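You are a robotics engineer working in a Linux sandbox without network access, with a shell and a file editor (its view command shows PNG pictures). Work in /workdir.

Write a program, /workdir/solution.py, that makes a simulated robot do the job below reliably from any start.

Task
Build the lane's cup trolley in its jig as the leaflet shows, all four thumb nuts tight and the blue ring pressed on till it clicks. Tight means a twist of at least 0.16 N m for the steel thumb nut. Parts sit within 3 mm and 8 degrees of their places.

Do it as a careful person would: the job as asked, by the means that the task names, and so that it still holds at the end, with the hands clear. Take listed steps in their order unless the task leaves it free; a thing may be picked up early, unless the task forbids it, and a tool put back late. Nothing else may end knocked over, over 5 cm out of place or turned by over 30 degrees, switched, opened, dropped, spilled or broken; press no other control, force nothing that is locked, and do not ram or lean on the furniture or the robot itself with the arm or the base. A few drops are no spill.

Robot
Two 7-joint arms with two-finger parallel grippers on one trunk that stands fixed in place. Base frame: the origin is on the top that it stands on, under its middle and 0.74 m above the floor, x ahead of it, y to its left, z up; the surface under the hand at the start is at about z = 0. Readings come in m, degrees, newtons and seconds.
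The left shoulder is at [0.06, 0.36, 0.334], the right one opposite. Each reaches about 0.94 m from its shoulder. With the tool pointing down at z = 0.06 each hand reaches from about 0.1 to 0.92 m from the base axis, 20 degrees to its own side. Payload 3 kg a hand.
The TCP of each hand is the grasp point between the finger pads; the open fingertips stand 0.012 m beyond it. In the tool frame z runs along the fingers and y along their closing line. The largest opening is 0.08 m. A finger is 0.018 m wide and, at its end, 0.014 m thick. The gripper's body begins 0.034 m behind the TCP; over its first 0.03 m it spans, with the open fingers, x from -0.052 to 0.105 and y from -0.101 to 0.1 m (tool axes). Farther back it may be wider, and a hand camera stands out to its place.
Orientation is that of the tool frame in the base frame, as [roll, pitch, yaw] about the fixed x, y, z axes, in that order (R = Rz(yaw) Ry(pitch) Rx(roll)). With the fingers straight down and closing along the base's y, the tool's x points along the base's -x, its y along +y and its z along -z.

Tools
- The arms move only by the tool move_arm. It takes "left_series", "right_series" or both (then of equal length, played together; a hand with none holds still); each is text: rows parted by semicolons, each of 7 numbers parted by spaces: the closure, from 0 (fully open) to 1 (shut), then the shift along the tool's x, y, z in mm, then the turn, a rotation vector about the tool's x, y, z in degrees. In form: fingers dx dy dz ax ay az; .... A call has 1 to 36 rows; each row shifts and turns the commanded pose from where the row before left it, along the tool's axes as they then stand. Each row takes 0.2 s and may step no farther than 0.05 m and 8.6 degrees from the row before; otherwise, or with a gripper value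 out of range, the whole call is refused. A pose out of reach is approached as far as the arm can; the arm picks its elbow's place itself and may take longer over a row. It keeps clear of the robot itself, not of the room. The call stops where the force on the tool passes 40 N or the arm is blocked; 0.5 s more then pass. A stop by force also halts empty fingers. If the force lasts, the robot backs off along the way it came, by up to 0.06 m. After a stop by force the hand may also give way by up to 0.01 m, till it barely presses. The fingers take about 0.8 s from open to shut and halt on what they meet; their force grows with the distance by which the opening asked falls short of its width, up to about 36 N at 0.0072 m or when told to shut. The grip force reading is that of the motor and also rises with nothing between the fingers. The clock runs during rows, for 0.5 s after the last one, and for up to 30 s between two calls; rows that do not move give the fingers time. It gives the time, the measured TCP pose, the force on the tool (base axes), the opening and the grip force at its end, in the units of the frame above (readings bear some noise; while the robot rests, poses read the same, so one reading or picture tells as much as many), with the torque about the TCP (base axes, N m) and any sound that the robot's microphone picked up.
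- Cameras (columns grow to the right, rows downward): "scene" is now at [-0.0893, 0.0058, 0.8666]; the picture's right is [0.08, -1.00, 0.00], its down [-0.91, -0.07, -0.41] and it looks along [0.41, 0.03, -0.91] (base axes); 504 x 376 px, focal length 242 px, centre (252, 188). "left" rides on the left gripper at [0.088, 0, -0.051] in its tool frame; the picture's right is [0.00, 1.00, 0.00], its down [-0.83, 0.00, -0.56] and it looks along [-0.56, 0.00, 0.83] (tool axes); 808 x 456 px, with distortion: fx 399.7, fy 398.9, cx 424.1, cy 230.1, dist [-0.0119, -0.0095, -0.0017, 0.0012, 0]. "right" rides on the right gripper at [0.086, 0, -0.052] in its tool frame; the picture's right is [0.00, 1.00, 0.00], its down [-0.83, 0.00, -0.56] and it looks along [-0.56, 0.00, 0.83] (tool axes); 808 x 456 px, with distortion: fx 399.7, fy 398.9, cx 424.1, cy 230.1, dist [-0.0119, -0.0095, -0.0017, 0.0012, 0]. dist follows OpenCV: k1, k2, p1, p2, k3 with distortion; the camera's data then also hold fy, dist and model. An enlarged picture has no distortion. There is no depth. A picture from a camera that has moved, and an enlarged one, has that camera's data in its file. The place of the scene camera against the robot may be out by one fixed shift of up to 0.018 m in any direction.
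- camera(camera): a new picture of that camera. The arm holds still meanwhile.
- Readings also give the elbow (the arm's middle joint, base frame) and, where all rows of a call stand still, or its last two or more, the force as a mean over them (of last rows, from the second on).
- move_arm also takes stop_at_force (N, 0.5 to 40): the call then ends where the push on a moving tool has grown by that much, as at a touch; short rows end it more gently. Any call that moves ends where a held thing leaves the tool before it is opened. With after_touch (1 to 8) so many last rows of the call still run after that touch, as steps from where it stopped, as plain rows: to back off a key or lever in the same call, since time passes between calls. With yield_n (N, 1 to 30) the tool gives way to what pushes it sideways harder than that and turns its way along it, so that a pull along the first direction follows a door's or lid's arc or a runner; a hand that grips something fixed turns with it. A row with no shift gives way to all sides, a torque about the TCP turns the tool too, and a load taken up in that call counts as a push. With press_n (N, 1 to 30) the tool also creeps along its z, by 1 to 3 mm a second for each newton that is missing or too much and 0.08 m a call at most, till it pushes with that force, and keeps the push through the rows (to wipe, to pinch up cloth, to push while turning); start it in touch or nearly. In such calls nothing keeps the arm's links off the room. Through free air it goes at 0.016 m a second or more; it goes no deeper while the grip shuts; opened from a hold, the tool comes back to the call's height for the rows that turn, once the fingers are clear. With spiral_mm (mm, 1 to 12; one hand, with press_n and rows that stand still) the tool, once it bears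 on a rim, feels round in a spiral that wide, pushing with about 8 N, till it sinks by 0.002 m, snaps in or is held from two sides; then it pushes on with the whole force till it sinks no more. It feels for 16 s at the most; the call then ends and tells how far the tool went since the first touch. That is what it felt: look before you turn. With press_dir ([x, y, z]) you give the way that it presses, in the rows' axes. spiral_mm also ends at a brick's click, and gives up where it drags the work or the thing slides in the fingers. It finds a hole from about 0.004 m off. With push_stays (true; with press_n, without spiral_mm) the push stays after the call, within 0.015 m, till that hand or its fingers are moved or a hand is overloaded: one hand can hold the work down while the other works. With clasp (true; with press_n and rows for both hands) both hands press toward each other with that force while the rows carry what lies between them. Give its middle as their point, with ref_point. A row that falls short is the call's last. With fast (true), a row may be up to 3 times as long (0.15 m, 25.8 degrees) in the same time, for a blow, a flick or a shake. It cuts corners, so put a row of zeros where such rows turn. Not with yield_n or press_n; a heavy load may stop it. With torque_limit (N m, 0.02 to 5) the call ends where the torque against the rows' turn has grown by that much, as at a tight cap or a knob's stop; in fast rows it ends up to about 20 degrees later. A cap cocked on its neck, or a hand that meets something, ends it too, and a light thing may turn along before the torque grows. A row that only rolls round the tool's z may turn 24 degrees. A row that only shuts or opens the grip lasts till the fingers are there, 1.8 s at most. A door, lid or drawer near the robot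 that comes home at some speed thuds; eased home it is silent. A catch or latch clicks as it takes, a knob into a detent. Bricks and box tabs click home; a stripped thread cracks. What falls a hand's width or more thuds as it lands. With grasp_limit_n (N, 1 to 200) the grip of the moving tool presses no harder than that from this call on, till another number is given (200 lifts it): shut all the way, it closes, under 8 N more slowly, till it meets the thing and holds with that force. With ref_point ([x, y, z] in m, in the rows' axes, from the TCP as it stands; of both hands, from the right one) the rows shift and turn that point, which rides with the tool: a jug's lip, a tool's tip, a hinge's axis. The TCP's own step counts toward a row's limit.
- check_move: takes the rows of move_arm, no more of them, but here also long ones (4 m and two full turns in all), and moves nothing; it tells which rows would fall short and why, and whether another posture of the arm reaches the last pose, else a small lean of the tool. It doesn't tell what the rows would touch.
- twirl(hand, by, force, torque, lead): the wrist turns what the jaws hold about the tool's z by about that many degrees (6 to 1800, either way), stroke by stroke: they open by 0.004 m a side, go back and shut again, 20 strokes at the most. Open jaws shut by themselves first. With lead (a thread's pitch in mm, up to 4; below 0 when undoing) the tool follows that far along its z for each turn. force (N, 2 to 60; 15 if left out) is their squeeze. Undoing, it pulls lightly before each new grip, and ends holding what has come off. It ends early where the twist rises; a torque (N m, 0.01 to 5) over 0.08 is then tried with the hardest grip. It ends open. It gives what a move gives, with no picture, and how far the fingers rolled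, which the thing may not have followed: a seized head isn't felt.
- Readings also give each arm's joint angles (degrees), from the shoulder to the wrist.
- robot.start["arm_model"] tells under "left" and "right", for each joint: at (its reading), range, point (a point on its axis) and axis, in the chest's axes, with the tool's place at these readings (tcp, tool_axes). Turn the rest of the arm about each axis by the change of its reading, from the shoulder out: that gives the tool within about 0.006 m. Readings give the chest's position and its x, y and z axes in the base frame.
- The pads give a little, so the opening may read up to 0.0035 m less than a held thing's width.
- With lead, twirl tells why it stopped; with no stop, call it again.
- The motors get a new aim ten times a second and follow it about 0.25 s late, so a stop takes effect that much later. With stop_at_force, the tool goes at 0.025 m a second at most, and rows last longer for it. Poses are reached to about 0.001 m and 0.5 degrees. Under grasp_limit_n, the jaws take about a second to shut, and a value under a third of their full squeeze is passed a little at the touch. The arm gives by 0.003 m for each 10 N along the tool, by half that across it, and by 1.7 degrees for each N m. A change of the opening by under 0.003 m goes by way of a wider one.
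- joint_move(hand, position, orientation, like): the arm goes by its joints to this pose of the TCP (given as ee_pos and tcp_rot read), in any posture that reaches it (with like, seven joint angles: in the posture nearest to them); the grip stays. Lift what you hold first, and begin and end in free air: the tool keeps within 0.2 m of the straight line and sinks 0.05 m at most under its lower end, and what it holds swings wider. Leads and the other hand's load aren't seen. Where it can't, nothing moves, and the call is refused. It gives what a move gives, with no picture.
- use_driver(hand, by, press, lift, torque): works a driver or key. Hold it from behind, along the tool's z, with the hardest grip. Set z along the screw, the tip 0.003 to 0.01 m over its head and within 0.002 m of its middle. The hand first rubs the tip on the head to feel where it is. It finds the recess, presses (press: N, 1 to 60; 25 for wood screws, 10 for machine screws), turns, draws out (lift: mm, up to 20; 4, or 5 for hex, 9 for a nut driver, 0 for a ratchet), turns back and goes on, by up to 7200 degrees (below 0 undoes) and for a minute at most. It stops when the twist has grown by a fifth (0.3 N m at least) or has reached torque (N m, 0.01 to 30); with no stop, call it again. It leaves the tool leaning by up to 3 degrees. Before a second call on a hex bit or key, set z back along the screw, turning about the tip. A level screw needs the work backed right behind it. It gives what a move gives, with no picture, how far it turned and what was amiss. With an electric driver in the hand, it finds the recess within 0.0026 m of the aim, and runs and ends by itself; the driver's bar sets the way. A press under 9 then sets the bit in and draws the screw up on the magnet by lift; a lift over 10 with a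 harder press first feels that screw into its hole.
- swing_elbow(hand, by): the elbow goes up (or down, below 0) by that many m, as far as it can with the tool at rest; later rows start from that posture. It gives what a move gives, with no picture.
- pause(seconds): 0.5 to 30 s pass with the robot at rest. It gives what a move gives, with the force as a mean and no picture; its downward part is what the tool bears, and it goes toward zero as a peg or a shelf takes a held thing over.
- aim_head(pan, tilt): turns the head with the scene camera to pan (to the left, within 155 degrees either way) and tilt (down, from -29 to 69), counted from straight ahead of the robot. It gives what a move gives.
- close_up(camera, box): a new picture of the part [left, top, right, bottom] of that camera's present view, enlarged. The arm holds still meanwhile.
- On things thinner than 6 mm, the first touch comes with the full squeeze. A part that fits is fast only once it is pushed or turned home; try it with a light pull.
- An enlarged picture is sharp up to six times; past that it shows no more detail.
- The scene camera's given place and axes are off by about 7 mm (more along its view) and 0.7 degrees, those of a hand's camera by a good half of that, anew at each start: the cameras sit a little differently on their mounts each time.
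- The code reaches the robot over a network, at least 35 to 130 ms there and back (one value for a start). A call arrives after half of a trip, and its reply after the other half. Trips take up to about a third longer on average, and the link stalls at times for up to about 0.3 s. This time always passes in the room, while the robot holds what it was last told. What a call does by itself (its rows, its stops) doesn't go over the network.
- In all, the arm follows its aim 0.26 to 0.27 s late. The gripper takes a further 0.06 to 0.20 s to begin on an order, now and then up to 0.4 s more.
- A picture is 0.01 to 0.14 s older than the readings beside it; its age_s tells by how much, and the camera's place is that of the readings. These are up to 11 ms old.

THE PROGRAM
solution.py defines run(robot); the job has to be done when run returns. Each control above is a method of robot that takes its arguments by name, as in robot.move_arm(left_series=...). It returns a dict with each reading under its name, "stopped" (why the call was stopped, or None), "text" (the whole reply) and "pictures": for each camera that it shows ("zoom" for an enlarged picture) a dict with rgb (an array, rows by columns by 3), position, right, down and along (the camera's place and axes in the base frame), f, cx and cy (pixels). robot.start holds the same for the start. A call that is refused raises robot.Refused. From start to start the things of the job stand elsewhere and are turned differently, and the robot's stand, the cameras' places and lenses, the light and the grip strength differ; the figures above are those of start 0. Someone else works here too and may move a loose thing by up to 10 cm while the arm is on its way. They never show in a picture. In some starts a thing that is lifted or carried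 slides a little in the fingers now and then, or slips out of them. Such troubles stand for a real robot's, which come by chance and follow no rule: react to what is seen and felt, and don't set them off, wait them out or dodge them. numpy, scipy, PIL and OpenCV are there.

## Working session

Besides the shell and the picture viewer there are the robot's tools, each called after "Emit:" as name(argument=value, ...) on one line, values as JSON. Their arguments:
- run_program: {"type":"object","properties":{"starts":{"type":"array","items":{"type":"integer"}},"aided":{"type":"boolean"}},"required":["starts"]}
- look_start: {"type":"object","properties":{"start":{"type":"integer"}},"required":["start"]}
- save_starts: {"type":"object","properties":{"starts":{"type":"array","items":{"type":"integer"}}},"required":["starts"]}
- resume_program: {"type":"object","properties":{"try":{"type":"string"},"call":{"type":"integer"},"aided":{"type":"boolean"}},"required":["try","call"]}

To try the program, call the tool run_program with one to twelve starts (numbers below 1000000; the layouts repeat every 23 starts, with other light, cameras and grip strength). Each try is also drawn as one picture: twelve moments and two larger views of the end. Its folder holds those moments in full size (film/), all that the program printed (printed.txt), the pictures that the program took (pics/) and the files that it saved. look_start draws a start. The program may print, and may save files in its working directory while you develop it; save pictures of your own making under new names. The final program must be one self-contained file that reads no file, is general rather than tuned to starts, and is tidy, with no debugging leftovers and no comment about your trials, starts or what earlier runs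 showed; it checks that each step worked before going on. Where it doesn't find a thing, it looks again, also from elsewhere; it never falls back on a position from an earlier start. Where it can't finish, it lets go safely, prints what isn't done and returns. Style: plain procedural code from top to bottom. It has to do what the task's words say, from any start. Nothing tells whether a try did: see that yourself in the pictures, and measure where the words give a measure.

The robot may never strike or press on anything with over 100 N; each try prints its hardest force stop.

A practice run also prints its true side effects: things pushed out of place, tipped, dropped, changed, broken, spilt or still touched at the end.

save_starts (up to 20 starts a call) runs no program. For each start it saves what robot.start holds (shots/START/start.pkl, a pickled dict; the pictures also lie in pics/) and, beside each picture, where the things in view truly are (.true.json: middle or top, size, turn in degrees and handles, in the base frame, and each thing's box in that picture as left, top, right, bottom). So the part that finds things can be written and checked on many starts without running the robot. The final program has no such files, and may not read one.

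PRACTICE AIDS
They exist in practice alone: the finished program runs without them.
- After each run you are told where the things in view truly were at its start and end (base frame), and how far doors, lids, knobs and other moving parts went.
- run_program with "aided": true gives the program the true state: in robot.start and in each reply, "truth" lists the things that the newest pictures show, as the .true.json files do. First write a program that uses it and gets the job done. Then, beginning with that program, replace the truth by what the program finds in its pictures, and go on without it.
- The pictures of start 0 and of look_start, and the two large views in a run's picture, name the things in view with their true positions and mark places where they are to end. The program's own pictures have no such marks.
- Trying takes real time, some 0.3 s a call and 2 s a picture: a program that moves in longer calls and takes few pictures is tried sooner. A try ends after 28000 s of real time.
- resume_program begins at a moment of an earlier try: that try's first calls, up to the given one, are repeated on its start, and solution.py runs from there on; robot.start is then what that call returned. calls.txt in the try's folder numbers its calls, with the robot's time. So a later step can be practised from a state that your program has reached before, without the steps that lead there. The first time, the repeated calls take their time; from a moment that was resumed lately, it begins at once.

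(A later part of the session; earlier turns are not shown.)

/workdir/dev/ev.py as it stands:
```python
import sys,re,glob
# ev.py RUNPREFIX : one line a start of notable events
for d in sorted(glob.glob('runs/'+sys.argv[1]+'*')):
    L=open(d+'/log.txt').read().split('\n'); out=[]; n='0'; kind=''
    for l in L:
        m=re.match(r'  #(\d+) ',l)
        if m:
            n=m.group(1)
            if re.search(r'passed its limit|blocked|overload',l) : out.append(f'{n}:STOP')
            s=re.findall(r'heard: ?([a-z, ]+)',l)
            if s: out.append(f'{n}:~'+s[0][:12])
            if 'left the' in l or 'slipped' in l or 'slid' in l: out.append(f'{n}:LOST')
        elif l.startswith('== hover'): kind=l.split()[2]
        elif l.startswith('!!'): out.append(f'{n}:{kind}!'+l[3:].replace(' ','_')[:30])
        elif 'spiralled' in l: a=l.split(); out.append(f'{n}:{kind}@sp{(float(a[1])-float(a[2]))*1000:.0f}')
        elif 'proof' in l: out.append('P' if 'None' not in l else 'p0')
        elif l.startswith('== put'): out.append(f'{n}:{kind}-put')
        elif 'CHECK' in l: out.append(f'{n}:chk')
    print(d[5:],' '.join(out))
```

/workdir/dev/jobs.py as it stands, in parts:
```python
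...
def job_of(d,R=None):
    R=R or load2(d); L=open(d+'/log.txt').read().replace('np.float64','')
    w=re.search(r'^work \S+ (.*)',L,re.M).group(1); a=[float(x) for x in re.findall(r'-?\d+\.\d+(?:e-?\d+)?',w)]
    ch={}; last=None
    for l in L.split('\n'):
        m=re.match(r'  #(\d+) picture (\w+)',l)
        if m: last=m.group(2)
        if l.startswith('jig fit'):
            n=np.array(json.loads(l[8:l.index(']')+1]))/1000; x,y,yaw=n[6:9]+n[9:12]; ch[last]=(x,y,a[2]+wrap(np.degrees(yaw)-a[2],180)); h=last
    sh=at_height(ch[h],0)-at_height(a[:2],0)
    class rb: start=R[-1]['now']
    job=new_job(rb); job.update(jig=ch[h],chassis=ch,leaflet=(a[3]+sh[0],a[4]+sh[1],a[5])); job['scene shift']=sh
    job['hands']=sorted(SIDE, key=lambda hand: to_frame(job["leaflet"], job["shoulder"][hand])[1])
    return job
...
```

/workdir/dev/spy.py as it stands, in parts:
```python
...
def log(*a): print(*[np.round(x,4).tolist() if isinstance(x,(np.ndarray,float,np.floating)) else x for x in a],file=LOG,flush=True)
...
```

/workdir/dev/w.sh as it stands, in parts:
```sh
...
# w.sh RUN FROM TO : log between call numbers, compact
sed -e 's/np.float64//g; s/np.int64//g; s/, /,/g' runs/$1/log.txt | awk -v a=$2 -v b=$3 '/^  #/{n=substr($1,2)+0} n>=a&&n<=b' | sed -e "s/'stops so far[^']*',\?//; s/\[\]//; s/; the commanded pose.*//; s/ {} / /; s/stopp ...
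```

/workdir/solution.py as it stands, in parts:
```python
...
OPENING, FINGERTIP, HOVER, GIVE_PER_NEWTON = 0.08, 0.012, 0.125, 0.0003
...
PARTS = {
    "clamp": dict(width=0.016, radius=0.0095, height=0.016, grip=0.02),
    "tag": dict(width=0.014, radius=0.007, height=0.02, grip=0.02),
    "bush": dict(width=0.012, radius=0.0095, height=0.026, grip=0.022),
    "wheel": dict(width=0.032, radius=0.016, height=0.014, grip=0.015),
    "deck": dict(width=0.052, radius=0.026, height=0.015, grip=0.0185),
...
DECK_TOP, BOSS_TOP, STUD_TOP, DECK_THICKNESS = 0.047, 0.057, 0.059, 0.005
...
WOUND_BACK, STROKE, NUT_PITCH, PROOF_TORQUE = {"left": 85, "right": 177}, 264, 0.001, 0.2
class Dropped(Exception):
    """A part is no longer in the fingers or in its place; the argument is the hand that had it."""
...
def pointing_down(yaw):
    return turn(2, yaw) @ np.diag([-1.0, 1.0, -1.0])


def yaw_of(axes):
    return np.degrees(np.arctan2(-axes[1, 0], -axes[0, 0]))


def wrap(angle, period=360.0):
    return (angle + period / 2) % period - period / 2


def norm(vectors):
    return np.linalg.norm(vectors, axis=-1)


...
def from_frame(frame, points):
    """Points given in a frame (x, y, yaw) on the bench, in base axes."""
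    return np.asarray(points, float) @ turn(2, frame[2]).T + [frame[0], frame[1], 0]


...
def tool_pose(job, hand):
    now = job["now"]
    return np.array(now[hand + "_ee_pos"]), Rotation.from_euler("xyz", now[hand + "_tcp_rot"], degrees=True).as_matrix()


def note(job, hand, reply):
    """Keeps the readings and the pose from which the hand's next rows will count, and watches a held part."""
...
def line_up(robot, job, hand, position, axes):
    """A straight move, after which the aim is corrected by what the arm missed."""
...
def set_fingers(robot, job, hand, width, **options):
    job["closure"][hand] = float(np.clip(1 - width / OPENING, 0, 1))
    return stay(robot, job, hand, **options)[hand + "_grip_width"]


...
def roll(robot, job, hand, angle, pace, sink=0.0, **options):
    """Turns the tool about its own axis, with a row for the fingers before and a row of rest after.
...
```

Emit:
run_program(starts=[61,62,63,64,65,66,67,68,69,70,72,73], aided=true)

```text
start 61: the program ran to its end; ended at 1031 s after 605 calls; force stops 0; side effects: none; picture: runs/036_start61/film.png
truly, at the start (base frame, m): guide wheel middle [0.601, 0.262, 0.007], turned -89.0 degrees; brass bush middle [0.523, 0.306, 0.013], turned 5.0 degrees; guide wheel middle [0.487, 0.051, 0.007], turned 41.0 degrees; guide wheel middle [0.568, 0.152, 0.007], turned 45.0 degrees; brass bush middle [0.507, 0.147, 0.013], turned -56.0 degrees; guide wheel middle [0.341, 0.314, 0.007], turned 113.0 degrees; belt clamp middle [0.392, 0.428, 0.008], turned 56.0 degrees; sensor tag middle [0.656, 0.236, 0.01], turned -124.0 degrees; trolley deck middle [0.223, 0.228, 0.008], turned -48.0 degrees; steel thumb nut middle [0.108, -0.025, 0.007], turned -178.0 degrees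; steel thumb nut middle [0.45, -0.011, 0.007], turned 77.0 degrees; steel thumb nut middle [0.419, 0.049, 0.007], turned 29.0 degrees; steel thumb nut middle [0.383, 0.001, 0.007], turned 77.0 degrees; cup ring middle [0.314, -0.12, 0.011], turned 34.0 degrees; leaflet middle [0.572, -0.077, 0.133], turned -135.0 degrees; trolley chassis middle [0.368, 0.127, 0.034], turned -135.0 degrees
truly, at the end (base frame, m): guide wheel middle [0.387, 0.188, 0.029], turned -104.0 degrees; brass bush middle [0.428, 0.146, 0.029], turned -20.0 degrees; guide wheel middle [0.427, 0.147, 0.029], turned 70.0 degrees; guide wheel middle [0.348, 0.067, 0.029], turned -1.0 degrees; brass bush middle [0.348, 0.068, 0.029], turned -72.0 degrees; guide wheel middle [0.308, 0.109, 0.029], turned 143.0 degrees; sensor tag middle [0.351, 0.144, 0.026], turned -63.0 degrees; trolley deck middle [0.367, 0.127, 0.049], turned -135.0 degrees; steel thumb nut middle [0.307, 0.109, 0.054], turned 87.0 degrees; steel thumb nut middle [0.387, 0.188, 0.054], turned 154.0 degrees; steel thumb nut middle [0.428, 0.147, 0.054], turned -76.0 degrees; steel thumb nut middle [0.348, 0.068, 0.054], turned -12.0 degrees; cup ring middle [0.367, 0.127, 0.058], turned 88.0 degrees
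The trolley is built.

start 62: the program ran to its end; ended at 829 s after 489 calls; force stops 0; side effects: none; picture: runs/036_start62/film.png
truly, at the start (base frame, m): brass bush middle [0.669, 0.319, 0.013], turned -49.0 degrees; guide wheel middle [0.272, 0.205, 0.007], turned -123.0 degrees; brass bush middle [0.557, 0.332, 0.013], turned -26.0 degrees; guide wheel middle [0.332, 0.394, 0.007], turned 54.0 degrees; guide wheel middle [0.549, 0.442, 0.007], turned 169.0 degrees; brass bush middle [0.31, 0.254, 0.013], turned -31.0 degrees; guide wheel middle [0.488, 0.236, 0.007], turned 51.0 degrees; belt clamp middle [0.556, 0.156, 0.008], turned 11.0 degrees; sensor tag middle [0.451, 0.329, 0.01], turned -53.0 degrees; trolley deck middle [0.458, 0.058, 0.012], turned -122.0 degrees; steel thumb nut middle [0.253, 0.029, 0.007], turned -25.0 degrees; steel thumb nut middle [0.064, -0.081, 0.007], turned -177.0 degrees; steel thumb nut middle [0.292, -0.199, 0.007], turned -21.0 degrees; steel thumb nut middle [0.248, -0.22, 0.007], turned 143.0 degrees; cup ring middle [0.14, 0.053, 0.011], turned -180.0 degrees; leaflet middle [0.572, -0.077, 0.133], turned -135.0 degrees
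truly, at the end (base frame, m): brass bush middle [0.348, 0.067, 0.029], turned -80.0 degrees; guide wheel middle [0.427, 0.148, 0.029], turned -122.0 degrees; brass bush middle [0.427, 0.147, 0.029], turned -40.0 degrees; guide wheel middle [0.307, 0.11, 0.029], turned -35.0 degrees; guide wheel middle [0.387, 0.188, 0.029], turned 140.0 degrees; brass bush middle [0.387, 0.188, 0.029], turned -39.0 degrees; guide wheel middle [0.348, 0.068, 0.029], turned 49.0 degrees; belt clamp middle [0.374, 0.121, 0.024], turned 45.0 degrees; sensor tag middle [0.35, 0.145, 0.026], turned -38.0 degrees; trolley deck middle [0.367, 0.128, 0.049], turned -135.0 degrees; steel thumb nut middle [0.428, 0.147, 0.054], turned -13.0 degrees; steel thumb nut middle [0.349, 0.068, 0.054], turned 77.0 degrees; steel thumb nut middle [0.308, 0.109, 0.054], turned 6.0 degrees; steel thumb nut middle [0.387, 0.188, 0.054], turned 170.0 degrees; cup ring middle [0.367, 0.128, 0.058], turned -105.0 degrees
The trolley is built.

start 63: the program ran to its end; ended at 927 s after 505 calls; force stops 0; side effects: none; picture: runs/036_start63/film.png
truly, at the start (base frame, m): brass bush middle [0.507, 0.258, 0.013], turned 171.0 degrees; guide wheel middle [0.542, 0.362, 0.007], turned 119.0 degrees; brass bush middle [0.668, 0.254, 0.013], turned -89.0 degrees; guide wheel middle [0.642, 0.324, 0.007], turned -23.0 degrees; brass bush middle [0.448, 0.283, 0.013], turned 9.0 degrees; guide wheel middle [0.539, 0.156, 0.007], turned -76.0 degrees; brass bush middle [0.425, 0.349, 0.013], turned -39.0 degrees; guide wheel middle [0.308, 0.242, 0.007], turned 3.0 degrees; belt clamp middle [0.592, 0.252, 0.008], turned -177.0 degrees; trolley deck middle [0.318, -0.027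, 0.014], turned -43.0 degrees; steel thumb nut middle [0.498, 0.053, 0.007], turned 159.0 degrees; cup ring middle [0.103, -0.137, 0.011], turned 144.0 degrees; leaflet middle [0.577, -0.079, 0.133], turned -134.0 degrees; trolley chassis middle [0.368, 0.127, 0.034], turned -135.0 degrees
truly, at the end (base frame, m): brass bush middle [0.386, 0.188, 0.029], turned 166.0 degrees; guide wheel middle [0.348, 0.067, 0.029], turned 14.0 degrees; brass bush middle [0.307, 0.108, 0.029], turned -111.0 degrees; guide wheel middle [0.427, 0.147, 0.029], turned -54.0 degrees; brass bush middle [0.348, 0.067, 0.029], turned -33.0 degrees; guide wheel middle [0.386, 0.188, 0.029], turned -73.0 degrees; brass bush middle [0.427, 0.146, 0.029], turned -69.0 degrees; guide wheel middle [0.307, 0.108, 0.029], turned 5.0 degrees; belt clamp middle [0.374, 0.12, 0.024], turned -136.0 degrees; trolley deck middle [0.367, 0.127, 0.049], turned 45.0 degrees; steel thumb nut middle [0.307, 0.108, 0.054], turned -149.0 degrees; steel thumb nut middle [0.427, 0.147, 0.054], turned -58.0 degrees; steel thumb nut middle [0.386, 0.187, 0.054], turned 109.0 degrees; steel thumb nut middle [0.349, 0.067, 0.054], turned -52.0 degrees; cup ring middle [0.367, 0.127, 0.058], turned -156.0 degrees
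The trolley is built.

start 64: the program ran to its end; ended at 1140 s after 623 calls; force stops 0; side effects: none; picture: runs/036_start64/film.png
truly, at the start (base frame, m): brass bush middle [0.538, 0.287, 0.013], turned 92.0 degrees; guide wheel middle [0.505, 0.096, 0.007], turned 109.0 degrees; brass bush middle [0.547, 0.353, 0.013], turned -7.0 degrees; guide wheel middle [0.596, 0.208, 0.007], turned 166.0 degrees; brass bush middle [0.382, 0.401, 0.013], turned 117.0 degrees; guide wheel middle [0.37, 0.285, 0.007], turned -1.0 degrees; brass bush middle [0.553, 0.139, 0.013], turned 147.0 degrees; guide wheel middle [0.498, 0.177, 0.007], turned 146.0 degrees; belt clamp middle [0.536, 0.43, 0.008], turned -71.0 degrees; sensor tag middle [0.453, 0.342, 0.01], turned -155.0 degrees; trolley deck middle [0.25, -0.075, 0.018], turned -20.0 degrees; steel thumb nut middle [0.082, -0.048, 0.007], turned 112.0 degrees; steel thumb nut middle [0.464, 0.002, 0.007], turned -44.0 degrees; cup ring middle [0.11, 0.069, 0.011], turned 143.0 degrees; leaflet middle [0.558, -0.093, 0.133], turned -137.0 degrees; trolley chassis middle [0.368, 0.127, 0.034], turned -135.0 degrees
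truly, at the end (base frame, m): brass bush middle [0.428, 0.146, 0.029], turned 66.0 degrees; guide wheel middle [0.348, 0.067, 0.029], turned 64.0 degrees; brass bush middle [0.348, 0.067, 0.029], turned -51.0 degrees; guide wheel middle [0.387, 0.186, 0.029], turned 165.0 degrees; brass bush middle [0.307, 0.109, 0.029], turned 35.0 degrees; guide wheel middle [0.307, 0.108, 0.029], turned -61.0 degrees; brass bush middle [0.386, 0.187, 0.029], turned 144.0 degrees; guide wheel middle [0.427, 0.146, 0.029], turned 147.0 degrees; belt clamp middle [0.374, 0.12, 0.024], turned -136.0 degrees; sensor tag middle [0.35, 0.144, 0.026], turned -112.0 degrees; trolley deck middle [0.368, 0.127, 0.049], turned 45.0 degrees; steel thumb nut middle [0.348, 0.067, 0.054], turned -61.0 degrees; steel thumb nut middle [0.428, 0.146, 0.054], turned 63.0 degrees; steel thumb nut middle [0.387, 0.187, 0.054], turned 30.0 degrees; steel thumb nut middle [0.307, 0.108, 0.054], turned -86.0 degrees; cup ring middle [0.368, 0.127, 0.058], turned 84.0 degrees
The trolley is built.

start 65: the program ran to its end; ended at 945 s after 518 calls; force stops 0; side effects: none; picture: runs/036_start65/film.png
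truly, at the start (base frame, m): brass bush middle [0.419, 0.029, 0.013], turned -176.0 degrees; guide wheel middle [0.635, 0.297, 0.007], turned -63.0 degrees; brass bush middle [0.578, 0.179, 0.013], turned 122.0 degrees; guide wheel middle [0.459, 0.099, 0.007], turned 20.0 degrees; guide wheel middle [0.539, 0.329, 0.007], turned -148.0 degrees; guide wheel middle [0.568, 0.407, 0.007], turned 145.0 degrees; belt clamp middle [0.411, 0.313, 0.008], turned -105.0 degrees; sensor tag middle [0.485, 0.277, 0.01], turned -66.0 degrees; trolley deck middle [0.299, -0.087, 0.018], turned -105.0 degrees; steel thumb nut middle [0.155, -0.001, 0.007], turned 120.0 degrees; steel thumb nut middle [0.23, 0.112, 0.007], turned 95.0 degrees; steel thumb nut middle [0.481, 0.041, 0.007], turned 46.0 degrees; cup ring middle [0.073, 0.185, 0.011], turned 31.0 degrees; leaflet middle [0.608, -0.047, 0.133], turned -135.0 degrees; trolley chassis middle [0.368, 0.127, 0.034], turned -135.0 degrees
truly, at the end (base frame, m): guide wheel middle [0.307, 0.108, 0.029], turned -79.0 degrees; brass bush middle [0.428, 0.146, 0.029], turned 123.0 degrees; guide wheel middle [0.427, 0.146, 0.029], turned 48.0 degrees; guide wheel middle [0.348, 0.067, 0.029], turned 152.0 degrees; guide wheel middle [0.387, 0.187, 0.029], turned 100.0 degrees; belt clamp middle [0.374, 0.12, 0.024], turned -135.0 degrees; sensor tag middle [0.351, 0.144, 0.026], turned -156.0 degrees; trolley deck middle [0.367, 0.127, 0.049], turned -135.0 degrees; steel thumb nut middle [0.428, 0.146, 0.054], turned -27.0 degrees; steel thumb nut middle [0.349, 0.067, 0.054], turned 104.0 degrees; steel thumb nut middle [0.308, 0.108, 0.054], turned 83.0 degrees; steel thumb nut middle [0.387, 0.187, 0.054], turned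 -85.0 degrees; cup ring middle [0.367, 0.127, 0.058], turned -14.0 degrees
The trolley is built.

start 66: the program ran to its end; ended at 884 s after 514 calls; force stops 0; side effects: none; picture: runs/036_start66/film.png
truly, at the start (base frame, m): guide wheel middle [0.431, 0.269, 0.007], turned -12.0 degrees; guide wheel middle [0.723, 0.215, 0.007], turned -127.0 degrees; brass bush middle [0.539, 0.346, 0.013], turned -175.0 degrees; guide wheel middle [0.524, 0.204, 0.007], turned -154.0 degrees; brass bush middle [0.55, 0.146, 0.013], turned 54.0 degrees; guide wheel middle [0.399, 0.004, 0.007], turned 92.0 degrees; belt clamp middle [0.652, 0.268, 0.008], turned 30.0 degrees; sensor tag middle [0.506, 0.135, 0.01], turned 100.0 degrees; trolley deck middle [0.154, -0.151, 0.008], turned -55.0 degrees; cup ring middle [0.105, 0.062, 0.011], turned -65.0 degrees; leaflet middle [0.596, -0.039, 0.133], turned -136.0 degrees; trolley chassis middle [0.368, 0.127, 0.034], turned -135.0 degrees
truly, at the end (base frame, m): guide wheel middle [0.387, 0.188, 0.029], turned -27.0 degrees; guide wheel middle [0.307, 0.109, 0.029], turned -142.0 degrees; brass bush middle [0.348, 0.067, 0.029], turned 145.0 degrees; guide wheel middle [0.348, 0.067, 0.029], turned 160.0 degrees; brass bush middle [0.428, 0.147, 0.029], turned 57.0 degrees; guide wheel middle [0.427, 0.147, 0.029], turned 107.0 degrees; belt clamp middle [0.374, 0.12, 0.024], turned 45.0 degrees; sensor tag middle [0.351, 0.144, 0.026], turned 87.0 degrees; trolley deck middle [0.368, 0.127, 0.049], turned 45.0 degrees; steel thumb nut middle [0.308, 0.109, 0.054], turned -156.0 degrees; steel thumb nut middle [0.348, 0.068, 0.054], turned -167.0 degrees; steel thumb nut middle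 [0.428, 0.146, 0.054], turned -170.0 degrees; steel thumb nut middle [0.387, 0.188, 0.054], turned -95.0 degrees; cup ring middle [0.368, 0.127, 0.058], turned -65.0 degrees
The trolley is built.

start 67: the program ran to its end; ended at 1081 s after 603 calls; force stops 0; side effects: none; picture: runs/036_start67/film.png
truly, at the start (base frame, m): brass bush middle [0.492, 0.218, 0.013], turned 68.0 degrees; guide wheel middle [0.582, 0.14, 0.007], turned -65.0 degrees; brass bush middle [0.459, 0.01, 0.013], turned -150.0 degrees; guide wheel middle [0.484, 0.293, 0.007], turned 20.0 degrees; guide wheel middle [0.388, 0.28, 0.007], turned -34.0 degrees; guide wheel middle [0.41, 0.05, 0.007], turned -132.0 degrees; belt clamp middle [0.59, 0.242, 0.008], turned 77.0 degrees; sensor tag middle [0.439, -0.034, 0.01], turned -109.0 degrees; trolley deck middle [0.326, -0.096, 0.015], turned 38.0 degrees; steel thumb nut middle [0.275, 0.183, 0.007], turned 20.0 degrees; steel thumb nut middle [0.162, -0.077, 0.007], turned -39.0 degrees; steel thumb nut middle [0.269, -0.221, 0.007], turned 105.0 degrees; steel thumb nut middle [0.076, 0.145, 0.007], turned -105.0 degrees; cup ring middle [0.194, 0.226, 0.011], turned -46.0 degrees; leaflet middle [0.593, -0.067, 0.133], turned -135.0 degrees; trolley chassis middle [0.332, 0.092, 0.034], turned -135.0 degrees
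truly, at the end (base frame, m): brass bush middle [0.272, 0.072, 0.029], turned 23.0 degrees; guide wheel middle [0.272, 0.072, 0.029], turned -97.0 degrees; brass bush middle [0.393, 0.111, 0.029], turned -159.0 degrees; guide wheel middle [0.393, 0.111, 0.029], turned -54.0 degrees; guide wheel middle [0.314, 0.031, 0.029], turned -139.0 degrees; guide wheel middle [0.351, 0.151, 0.029], turned -131.0 degrees; belt clamp middle [0.339, 0.084, 0.024], turned 45.0 degrees; sensor tag middle [0.315, 0.108, 0.026], turned -93.0 degrees; trolley deck middle [0.332, 0.091, 0.049], turned 45.0 degrees; steel thumb nut middle [0.313, 0.031, 0.054], turned 76.0 degrees; steel thumb nut middle [0.272, 0.073, 0.054], turned 39.0 degrees; steel thumb nut middle [0.392, 0.111, 0.054], turned -145.0 degrees; steel thumb nut middle [0.351, 0.152, 0.054], turned 14.0 degrees; cup ring middle [0.332, 0.091, 0.058], turned -85.0 degrees
The trolley is built.

start 68: the program ran to its end; ended at 902 s after 527 calls; force stops 0; side effects: none; picture: runs/036_start68/film.png
truly, at the start (base frame, m): guide wheel middle [0.282, 0.308, 0.007], turned 67.0 degrees; guide wheel middle [0.428, 0.327, 0.007], turned 111.0 degrees; brass bush middle [0.53, 0.221, 0.013], turned -164.0 degrees; guide wheel middle [0.435, 0.028, 0.007], turned 150.0 degrees; brass bush middle [0.494, 0.101, 0.013], turned 88.0 degrees; guide wheel middle [0.323, 0.41, 0.007], turned 128.0 degrees; belt clamp middle [0.613, 0.251, 0.008], turned 115.0 degrees; sensor tag middle [0.534, 0.17, 0.01], turned -97.0 degrees; trolley deck middle [0.189, -0.069, 0.014], turned -70.0 degrees; steel thumb nut middle [0.38, -0.038, 0.007], turned -129.0 degrees; steel thumb nut middle [0.198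, 0.084, 0.007], turned 136.0 degrees; steel thumb nut middle [0.276, 0.01, 0.007], turned -64.0 degrees; steel thumb nut middle [0.114, 0.078, 0.007], turned 11.0 degrees; cup ring middle [0.065, -0.128, 0.011], turned 25.0 degrees; leaflet middle [0.557, -0.073, 0.133], turned -139.0 degrees; trolley chassis middle [0.368, 0.127, 0.034], turned -135.0 degrees
truly, at the end (base frame, m): guide wheel middle [0.428, 0.146, 0.029], turned 53.0 degrees; guide wheel middle [0.387, 0.188, 0.029], turned 96.0 degrees; brass bush middle [0.428, 0.146, 0.029], turned -171.0 degrees; guide wheel middle [0.307, 0.109, 0.029], turned 150.0 degrees; brass bush middle [0.348, 0.067, 0.029], turned 88.0 degrees; guide wheel middle [0.349, 0.067, 0.029], turned 52.0 degrees; belt clamp middle [0.374, 0.12, 0.024], turned 44.0 degrees; sensor tag middle [0.35, 0.145, 0.026], turned -115.0 degrees; trolley deck middle [0.368, 0.127, 0.049], turned 45.0 degrees; steel thumb nut middle [0.307, 0.108, 0.054], turned -90.0 degrees; steel thumb nut middle [0.348, 0.067, 0.054], turned 101.0 degrees; steel thumb nut middle [0.428, 0.146, 0.054], turned -75.0 degrees; steel thumb nut middle [0.387, 0.187, 0.054], turned -151.0 degrees; cup ring middle [0.368, 0.127, 0.058], turned 115.0 degrees
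The trolley is built.

start 69: the program ran to its end; ended at 862 s after 491 calls; force stops 0; side effects: none; picture: runs/036_start69/film.png
truly, at the start (base frame, m): brass bush middle [0.585, 0.338, 0.013], turned -147.0 degrees; guide wheel middle [0.514, 0.218, 0.007], turned 15.0 degrees; guide wheel middle [0.286, 0.39, 0.007], turned -33.0 degrees; brass bush middle [0.595, 0.255, 0.013], turned -30.0 degrees; guide wheel middle [0.389, 0.324, 0.007], turned -100.0 degrees; guide wheel middle [0.555, 0.398, 0.007], turned -110.0 degrees; belt clamp middle [0.489, 0.301, 0.008], turned 120.0 degrees; sensor tag middle [0.509, 0.127, 0.01], turned -87.0 degrees; trolley deck middle [0.303, -0.076, 0.018], turned -115.0 degrees; cup ring middle [0.198, 0.277, 0.011], turned 103.0 degrees; leaflet middle [0.572, -0.077, 0.133], turned -135.0 degrees; trolley chassis middle [0.368, 0.127, 0.034], turned -135.0 degrees
truly, at the end (base frame, m): brass bush middle [0.348, 0.067, 0.029], turned -175.0 degrees; guide wheel middle [0.308, 0.108, 0.029], turned 0.0 degrees; guide wheel middle [0.428, 0.147, 0.029], turned -17.0 degrees; brass bush middle [0.428, 0.146, 0.029], turned -70.0 degrees; guide wheel middle [0.348, 0.068, 0.029], turned -144.0 degrees; guide wheel middle [0.388, 0.188, 0.029], turned -155.0 degrees; belt clamp middle [0.374, 0.12, 0.024], turned 45.0 degrees; sensor tag middle [0.351, 0.145, 0.026], turned -74.0 degrees; trolley deck middle [0.368, 0.128, 0.049], turned -135.0 degrees; steel thumb nut middle [0.387, 0.187, 0.054], turned -82.0 degrees; steel thumb nut middle [0.348, 0.067, 0.054], turned 27.0 degrees; steel thumb nut middle [0.307, 0.109, 0.054], turned 44.0 degrees; steel thumb nut middle [0.428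, 0.146, 0.054], turned -100.0 degrees; cup ring middle [0.368, 0.128, 0.058], turned 103.0 degrees
The trolley is built.

start 70: the program ran to its end; ended at 1027 s after 563 calls; force stops 0; side effects: none; picture: runs/036_start70/film.png
truly, at the start (base frame, m): guide wheel middle [0.413, 0.028, 0.007], turned 53.0 degrees; guide wheel middle [0.349, 0.102, 0.007], turned -78.0 degrees; guide wheel middle [0.2, 0.044, 0.007], turned -72.0 degrees; guide wheel middle [0.115, 0.021, 0.007], turned -73.0 degrees; belt clamp middle [0.162, 0.096, 0.008], turned -52.0 degrees; trolley deck middle [0.522, -0.267, 0.014], turned -54.0 degrees; steel thumb nut middle [0.654, -0.205, 0.007], turned -5.0 degrees; steel thumb nut middle [0.47, -0.047, 0.007], turned 64.0 degrees; steel thumb nut middle [0.654, -0.336, 0.007], turned 1.0 degrees; cup ring middle [0.308, -0.274, 0.011], turned -87.0 degrees; leaflet middle [0.61, 0.045, 0.133], turned -46.0 degrees; trolley chassis middle [0.368, -0.127, 0.034], turned -45.0 degrees
truly, at the end (base frame, m): guide wheel middle [0.427, -0.146, 0.029], turned 28.0 degrees; guide wheel middle [0.348, -0.066, 0.029], turned -46.0 degrees; guide wheel middle [0.307, -0.108, 0.029], turned -57.0 degrees; guide wheel middle [0.386, -0.187, 0.029], turned -43.0 degrees; trolley deck middle [0.367, -0.127, 0.049], turned -45.0 degrees; steel thumb nut middle [0.349, -0.067, 0.054], turned 130.0 degrees; steel thumb nut middle [0.387, -0.187, 0.054], turned -87.0 degrees; steel thumb nut middle [0.308, -0.108, 0.054], turned -178.0 degrees; steel thumb nut middle [0.428, -0.146, 0.054], turned 4.0 degrees; cup ring middle [0.367, -0.127, 0.058], turned -58.0 degrees
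The trolley is built.

start 72: the program ran to its end; ended at 935 s after 514 calls; force stops 0; side effects: none; picture: runs/036_start72/film.png
truly, at the start (base frame, m): brass bush middle [0.426, 0.25, 0.013], turned 74.0 degrees; guide wheel middle [0.518, 0.25, 0.007], turned -95.0 degrees; brass bush middle [0.315, 0.24, 0.013], turned 12.0 degrees; guide wheel middle [0.417, 0.341, 0.007], turned -124.0 degrees; brass bush middle [0.45, 0.307, 0.013], turned -82.0 degrees; guide wheel middle [0.492, 0.082, 0.007], turned -46.0 degrees; belt clamp middle [0.619, 0.393, 0.008], turned -45.0 degrees; sensor tag middle [0.647, 0.177, 0.01], turned -37.0 degrees; trolley deck middle [0.313, -0.049, 0.017], turned -81.0 degrees; cup ring middle [0.139, -0.007, 0.011], turned -136.0 degrees; leaflet middle [0.579, -0.083, 0.133], turned -135.0 degrees; trolley chassis middle [0.368, 0.127, 0.034], turned -135.0 degrees
truly, at the end (base frame, m): brass bush middle [0.428, 0.147, 0.029], turned 69.0 degrees; guide wheel middle [0.427, 0.147, 0.029], turned -111.0 degrees; brass bush middle [0.349, 0.067, 0.029], turned 12.0 degrees; guide wheel middle [0.348, 0.067, 0.029], turned 132.0 degrees; guide wheel middle [0.307, 0.108, 0.029], turned 119.0 degrees; brass bush middle [0.387, 0.188, 0.029], turned -98.0 degrees; guide wheel middle [0.387, 0.188, 0.029], turned -46.0 degrees; belt clamp middle [0.375, 0.121, 0.024], turned -135.0 degrees; sensor tag middle [0.351, 0.145, 0.026], turned -37.0 degrees; trolley deck middle [0.368, 0.128, 0.049], turned -135.0 degrees; steel thumb nut middle [0.387, 0.188, 0.054], turned -39.0 degrees; steel thumb nut middle [0.349, 0.068, 0.054], turned 18.0 degrees; steel thumb nut middle [0.428, 0.147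, 0.054], turned 94.0 degrees; steel thumb nut middle [0.308, 0.109, 0.054], turned 105.0 degrees; cup ring middle [0.368, 0.128, 0.058], turned -90.0 degrees
The trolley is built.

start 73: the program ran to its end; ended at 900 s after 505 calls; force stops 0; side effects: none; picture: runs/036_start73/film.png
truly, at the start (base frame, m): guide wheel middle [0.519, 0.255, 0.007], turned 96.0 degrees; brass bush middle [0.458, 0.073, 0.013], turned 61.0 degrees; guide wheel middle [0.275, 0.397, 0.007], turned -4.0 degrees; brass bush middle [0.491, 0.046, 0.013], turned -148.0 degrees; guide wheel middle [0.578, 0.463, 0.007], turned -37.0 degrees; brass bush middle [0.425, 0.018, 0.013], turned -45.0 degrees; guide wheel middle [0.523, 0.111, 0.007], turned 85.0 degrees; belt clamp middle [0.56, 0.204, 0.008], turned -85.0 degrees; sensor tag middle [0.658, 0.251, 0.01], turned -89.0 degrees; trolley deck middle [0.178, 0.23, 0.008], turned -79.0 degrees; steel thumb nut middle [0.493, 0.162, 0.007], turned 148.0 degrees; cup ring middle [0.15, 0.042, 0.011], turned 176.0 degrees; leaflet middle [0.572, -0.077, 0.133], turned -135.0 degrees
truly, at the end (base frame, m): guide wheel middle [0.349, 0.068, 0.029], turned 51.0 degrees; brass bush middle [0.428, 0.147, 0.029], turned 52.0 degrees; guide wheel middle [0.309, 0.108, 0.029], turned -33.0 degrees; brass bush middle [0.349, 0.067, 0.029], turned -172.0 degrees; guide wheel middle [0.386, 0.188, 0.029], turned -83.0 degrees; brass bush middle [0.386, 0.188, 0.029], turned -38.0 degrees; guide wheel middle [0.428, 0.147, 0.029], turned 130.0 degrees; belt clamp middle [0.375, 0.12, 0.024], turned -135.0 degrees; sensor tag middle [0.351, 0.144, 0.026], turned -178.0 degrees; trolley deck middle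 [0.368, 0.128, 0.049], turned -135.0 degrees; steel thumb nut middle [0.387, 0.188, 0.054], turned -6.0 degrees; steel thumb nut middle [0.308, 0.109, 0.054], turned 66.0 degrees; steel thumb nut middle [0.428, 0.147, 0.054], turned 17.0 degrees; steel thumb nut middle [0.349, 0.068, 0.054], turned 89.0 degrees; cup ring middle [0.368, 0.128, 0.058], turned -169.0 degrees
The trolley is built.
```

```bash
cd /workdir; python3 dev/ev.py 036 | cut -c1-260; for d in runs/036_start*; do echo -n "$d: "; grep -h '   proof' $d/log.txt | awk '{printf "%s/%.4f ",$2,$3}'; echo -n " snap:"; grep -c snap $d/log.txt; done
```

```text
036_start61 89:LOST 89:bush!dropped 194:bush!miss_bush_None 361:deck@sp0 380:nut@sp2 P P P 511:nut-put P 580:~snap
036_start62 160:bush@sp0 P P P P 474:~snap
036_start63 54:clamp@sp0 138:bush@sp0 158:bush@sp2 270:deck@sp1 P P 377:nut-put P P 489:~snap
036_start64 124:bush!dropped 155:~thud 155:LOST 155:bush!dropped 212:bush-put 242:bush@sp-1 373:nut-put 394:nut@sp-0 P 434:nut-put P P 541:nut-put 563:nut@sp-0 P 613:~snap
036_start65 76:tag@sp0 107:bush!grip_failed_None 109:bush!miss_bush_left 128:bush@sp0 144:bush-put 167:bush@sp-0 175:bush!miss_bush_None 302:deck@sp0 320:nut@sp-0 P 367:nut@sp0 P P P 508:~snap
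036_start66 76:tag@sp0 117:bush@sp-0 162:bush@sp0 261:wheel@sp-0 285:deck@sp-0 P P 388:nut-put P P 501:~snap 501:ring@sp-0
036_start67 73:tag@sp-1 151:bush!dropped 314:nut@sp8 P 354:LOST 354:nut!dropped 373:nut!miss_nut_None 380:nut!miss_nut_None P 461:nut-put P P 587:~snap
036_start68 63:tag!grip_failed_None 65:tag!miss_tag_left 69:tag!miss_tag_None 206:wheel-put P P 383:chk 385:chk 387:chk 389:chk 391:chk 403:nut-put P P 515:~snap
036_start69 264:deck@sp-0 283:nut@sp-0 P P 366:nut-put P P 480:~snap
036_start70 92:bush!grip_failed_None 94:bush!miss_bush_left 150:bush@sp0 189:wheel@sp2 204:~thud 204:LOST 204:wheel!dropped 267:wheel@sp0 293:wheel-put 364:nut@sp1 P P 453:nut@sp-0 P P 546:~snap 546:ring@sp-0
036_start72 154:bush-put 289:deck@sp0 P P 393:nut@sp1 P 432:nut-put P 498:~snap
036_start73 115:bush@sp0 136:bush@sp-0 291:nut@sp0 P P P 419:nut-put P 487:~snap 487:ring@sp-0
runs/036_start61: True/0.0032 True/0.0030 True/0.0039 True/0.0035  snap:1
runs/036_start62: True/0.0036 True/0.0047 True/0.0034 True/0.0027  snap:1
runs/036_start63: True/0.0038 True/0.0034 True/0.0037 True/0.0036  snap:1
runs/036_start64: True/0.0033 True/0.0030 True/0.0035 True/0.0040  snap:1
runs/036_start65: True/0.0028 True/0.0036 True/0.0038 True/0.0032  snap:1
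runs/036_start66: True/0.0034 True/0.0039 True/0.0037 True/0.0036  snap:1
runs/036_start67: True/0.0045 True/0.0032 True/0.0038 True/0.0029  snap:1
runs/036_start68: True/0.0037 True/0.0040 True/0.0036 True/0.0035  snap:1
runs/036_start69: True/0.0037 True/0.0034 True/0.0048 True/0.0035  snap:1
runs/036_start70: True/0.0031 True/0.0035 True/0.0037 True/0.0036  snap:1
runs/036_start72: True/0.0036 True/0.0040 True/0.0028 True/0.0036  snap:1
runs/036_start73: True/0.0038 True/0.0036 True/0.0034 True/0.0037  snap:1
```

```bash
cd /workdir; n=$(grep -n '   proof' runs/036_start62/log.txt | head -1 | cut -d: -f1); sed -n "$((n-27)),$((n+2))p" runs/036_start62/log.txt | sed -e 's/np.float64//g; s/, /,/g; s/; the commanded pose.*//; s/stopped in row/stop/' | sed -E 's/ \[-?[0-9]+(,-?[0-9]+){6}\]//' | cut -c1-220
```

```text
  #290 m 395.2 l [0.4279,0.1465,0.0658] [-180.0,0.1,-125.2] F [0.4,0.3,-1.6] T -0.02 w 0.0313 0.1 {} 
  #291 m 396.0 l [0.4292,0.1467,0.0685] [-180.0,0.1,-125.2] F [0.4,-0.2,0.4] T 0.01 w 0.0313 0.0 {} 
  #292 m 396.8 l [0.4281,0.1455,0.0682] [-180.0,0.1,-125.2] F [0.4,-0.4,0.0] T 0.0 w 0.0313 0.1 {} 
  #293 m 397.6 l [0.4282,0.1469,0.0673] [-180.0,0.0,-125.2] F [-0.4,-0.5,0.1] T -0.01 w 0.0313 0.0 {} 
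  #294 m 401.0 l [0.4275,0.1464,0.0676] [-179.8,-0.2,-29.2] F [0.4,0.0,0.0] T -0.04 w 0.0216 12.4 {'torque_limit': 0.07} 
  #295 m 404.4 l [0.4276,0.1474,0.067] [-180.0,-0.1,-124.7] F [-0.1,0.5,0.3] T -0.05 w 0.0304 0.1 {} 
  #296 m 407.8 l [0.4279,0.1455,0.0662] [-179.9,-0.2,-29.2] F [-0.2,-0.5,0.8] T -0.04 w 0.0219 12.2 {'torque_limit': 0.07} 
  #297 m 411.2 l [0.4267,0.1464,0.0656] [180.0,-0.1,-124.8] F [-0.1,0.3,-0.7] T -0.02 w 0.0303 0.1 {} 
  #298 m 415.4 l [0.4272,0.1463,0.0661] [-179.8,-0.2,-29.1] F [-0.3,-1.1,-0.6] T 0.02 w 0.0215 12.0 {'torque_limit': 0.07} 
  #299 m 419.6 l [0.4265,0.146,0.0633] [179.8,0.1,-125.2] F [-1.1,0.0,-0.3] T 0.02 w 0.0306 0.1 {} 
  #300 m 423.7 l [0.4274,0.1463,0.0645] [-179.8,-0.1,-29.0] F [0.7,-0.4,0.2] T 0.0 w 0.0215 13.0 {'torque_limit': 0.07} 
  #301 m 427.9 l [0.4274,0.1472,0.0632] [179.9,-0.2,-125.0] F [-0.1,0.7,0.3] T 0.01 w 0.0307 0.0 {} 
  #302 m 431.3 l [0.4278,0.1461,0.0625] [-179.9,0.2,-29.3] F [-0.8,0.9,-0.4] T -0.03 w 0.0226 16.1 {'torque_limit': 0.07} 
  #303 m 434.8 l [0.4276,0.1462,0.0625] [180.0,-0.2,-125.0] F [0.4,0.2,-0.1] T 0.02 w 0.0316 0.1 {} 
  #304 m 439.0 l [0.4272,0.1461,0.0632] [-179.8,0.2,-29.1] F [-1.9,-0.3,-0.7] T 0.0 w 0.0222 15.7 {'torque_limit': 0.07} 
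  #305 m 442.4 l [0.4277,0.1456,0.0628] [-179.8,0.0,-124.8] F [0.9,-0.7,0.6] T 0.02 w 0.0315 0.1 {} 
  #306 m 445.8 l [0.4279,0.1455,0.0627] [-179.8,0.0,-29.2] F [-0.5,0.8,0.2] T 0.02 w 0.0214 12.4 {'torque_limit': 0.07} 
  #307 m 450.0 l [0.428,0.1466,0.0621] [-179.9,-0.2,-125.1] F [0.2,0.4,-0.1] T 0.01 w 0.0309 0.2 {} 
  #308 m 453.5 l [0.4279,0.1458,0.0621] [-179.8,-0.2,-29.5] F [1.8,0.8,2.7] T 0.04 w 0.0217 12.1 {'torque_limit': 0.07} 
  #309 m 456.9 l [0.4284,0.1469,0.0632] [179.8,0.0,-124.9] F [0.6,-0.6,0.5] T -0.02 w 0.0306 0.1 {} 
  #310 m 459.1 l [0.4271,0.1465,0.0625] [180.0,0.1,124.3] F [0.9,0.5,0.1] T 0.03 w 0.0218 12.8 {'torque_limit': 0.07} ['stop 7 (left hand): the torque grew by the amount asked
  #311 m 461.3 l [0.4273,0.1457,0.063] [-180.0,-0.1,-125.0] F [-0.2,0.9,-0.1] T -0.03 w 0.0302 0.1 {} 
  #312 m 462.7 l [0.4272,0.1458,0.0629] [179.9,-0.1,-125.1] F [-0.9,-0.3,-0.1] T -0.02 w 0.0213 27.5 {'grasp_limit_n': 36} 
  #313 m 466.7 l [0.427,0.1461,0.0628] [-180.0,0.1,174.7] F [-0.7,0.4,0.8] T 0.01 w 0.0215 33.6 {} 
  #314 m 468.5 l [0.4268,0.1461,0.0627] [-180.0,-0.2,-124.8] F [-0.3,0.1,0.4] T -0.08 w 0.0307 0.1 {} 
  #315 m 470.1 l [0.4271,0.146,0.0629] [-180.0,-0.1,-124.8] F [0.8,0.5,-0.2] T 0.23 w 0.0214 28.1 {} 
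  #316 m 475.2 l [0.4275,0.1456,0.0626] [-179.9,-0.1,-160.9] F [0.1,1.0,0.0] T 0.01 w 0.0212 32.0 {'torque_limit': 0.2} ['stop 21 (left hand): the torque grew by the amount asked
   proof True 0.0036
  #317 m 476.7 l [0.4275,0.1456,0.0626] [-179.9,-0.1,-160.9] F [-0.2,-0.7,0.1] T -0.06 w 0.0305 0.0 {} 
  #318 m 478.1 l [0.4272,0.1452,0.1259] [-179.9,-0.1,-160.9] F [-0.1,0.3,0.2] T -0.02 w 0.0305 0.0 {} 
```

```bash
cd /workdir; for d in runs/036_start*; do grep -B2 '   proof' $d/log.txt | grep -v '^--' | paste - - - | sed -E 's/.* T (-?[0-9.]+) w [0-9.]+ ([0-9.]+) .*\t.* T (-?[0-9.]+) w .*stopped in row ([0-9]+).*/\1,\4/' | tr '\n' ' '; echo; done; cat > dev/hook3.py <<'EOF'

def nut_yaw(robot,job,hand,tag):
    r=robot.close_up(camera=hand,box=[300.,200.,500.,400.]); T=r.get('truth') or []; T=T['things'] if isinstance(T,dict) else T
    p=tool_pose(job,hand)[0]
    log('YAW',tag,[t['yaw'] for t in T if 'nut' in t['name'] and norm((t['centre']-p)[:2])<.01], round(float(yaw_of(tool_pose(job,hand)[1]))), job['now'][hand+'_grasp_force'])
def tighten(robot, job, hand, step):
    def wind_back():
        job["closure"][hand] = 1 - (width + 0.009) / OPENING
        turned = wrap(start - yaw_of(job["aim"][hand][1]) - 150) + 150
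        roll(robot, job, hand, -turned, 24, min(tips_over_deck() - 0.0035, NUT_PITCH * turned / 360))
    def tips_over_deck():
        return tool_pose(job, hand)[0][2] - FINGERTIP - DECK_TOP
    width, start = PARTS["nut"]["width"], yaw_of(job["aim"][hand][1])
    job["held"] = None
    set_fingers(robot, job, hand, width + 0.009)
    line_up(robot, job, hand, from_frame(job["chassis"][hand], (*step[1], step[3] + 0.015)), pointing_down(start))
    for _ in range(18):
        job["closure"][hand] = 1 - (width - 0.003) / OPENING
        seated = roll(robot, job, hand, STROKE, 24, torque_limit=0.07)
        if job["now"][hand + "_grip_width"] < width - 0.0015:
            raise Dropped(hand)
        wind_back()
        if seated: break
    nut_yaw(robot,job,hand,'seat')
    if len(job['built'])%2:
        for lim in (.1,.13,.16,.2,.24,.28,.34):
            set_fingers(robot, job, hand, 0, grasp_limit_n=36)
            ok=roll(robot, job, hand, 60, 2, torque_limit=lim); nut_yaw(robot,job,hand,f'lim {lim} {ok}'); wind_back()
    else:
        set_fingers(robot, job, hand, 0, grasp_limit_n=36); roll(robot, job, hand, 60, 4); nut_yaw(robot,job,hand,'hard'); wind_back()
        set_fingers(robot, job, hand, 0); ok=roll(robot, job, hand, 60, 2, torque_limit=.2); nut_yaw(robot,job,hand,f'proof {ok}'); wind_back()
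    for k in range(2):
        set_fingers(robot, job, hand, 0, grasp_limit_n=36); roll(robot, job, hand, 90, 4); nut_yaw(robot,job,hand,'hard90'); wind_back()
    r=robot.twirl(hand=hand,by=60,force=40,torque=.25,lead=1.0); note(job,hand,r); job['aim'][hand]=tool_pose(job,hand)
    log('TW',[l for l in r['text'].split('\n') if l.strip() and not l.startswith(('t:','left_','right_','chest','head','left joints','right joints'))]); nut_yaw(robot,job,hand,'twirl')
EOF
cat src/[1-6]*.py dev/spy.py dev/hook3.py src/7*.py | sed "s/^LAST=99/LAST=15/" > solution.py; python3 -m py_compile solution.py
```

```text
0.03,15 -0.06,11 0.0,9 -0.05,15 
0.23,21 0.06,3 0.11,3 0.0,3 
0.03,5 0.02,13 0.05,3 -0.03,7 
0.07,3 -0.08,3 0.07,3 0.04,12 
0.03,8 0.01,6 0.07,3 0.02,3 
-0.01,8 0.01,3 -0.05,7 -0.09,10 
-0.03,10 0.02,3 -0.02,3 0.07,4 
0.02,4 0.01,8 0.04,3 0.0,3 
-0.04,9 0.05,9 0.09,3 0.08,3 
-0.11,3 -0.05,15 -0.29,6 -0.06,4 
0.11,3 0.0,14 0.08,4 -0.03,6 
-0.05,4 0.04,15 0.01,3 -0.05,8 
```

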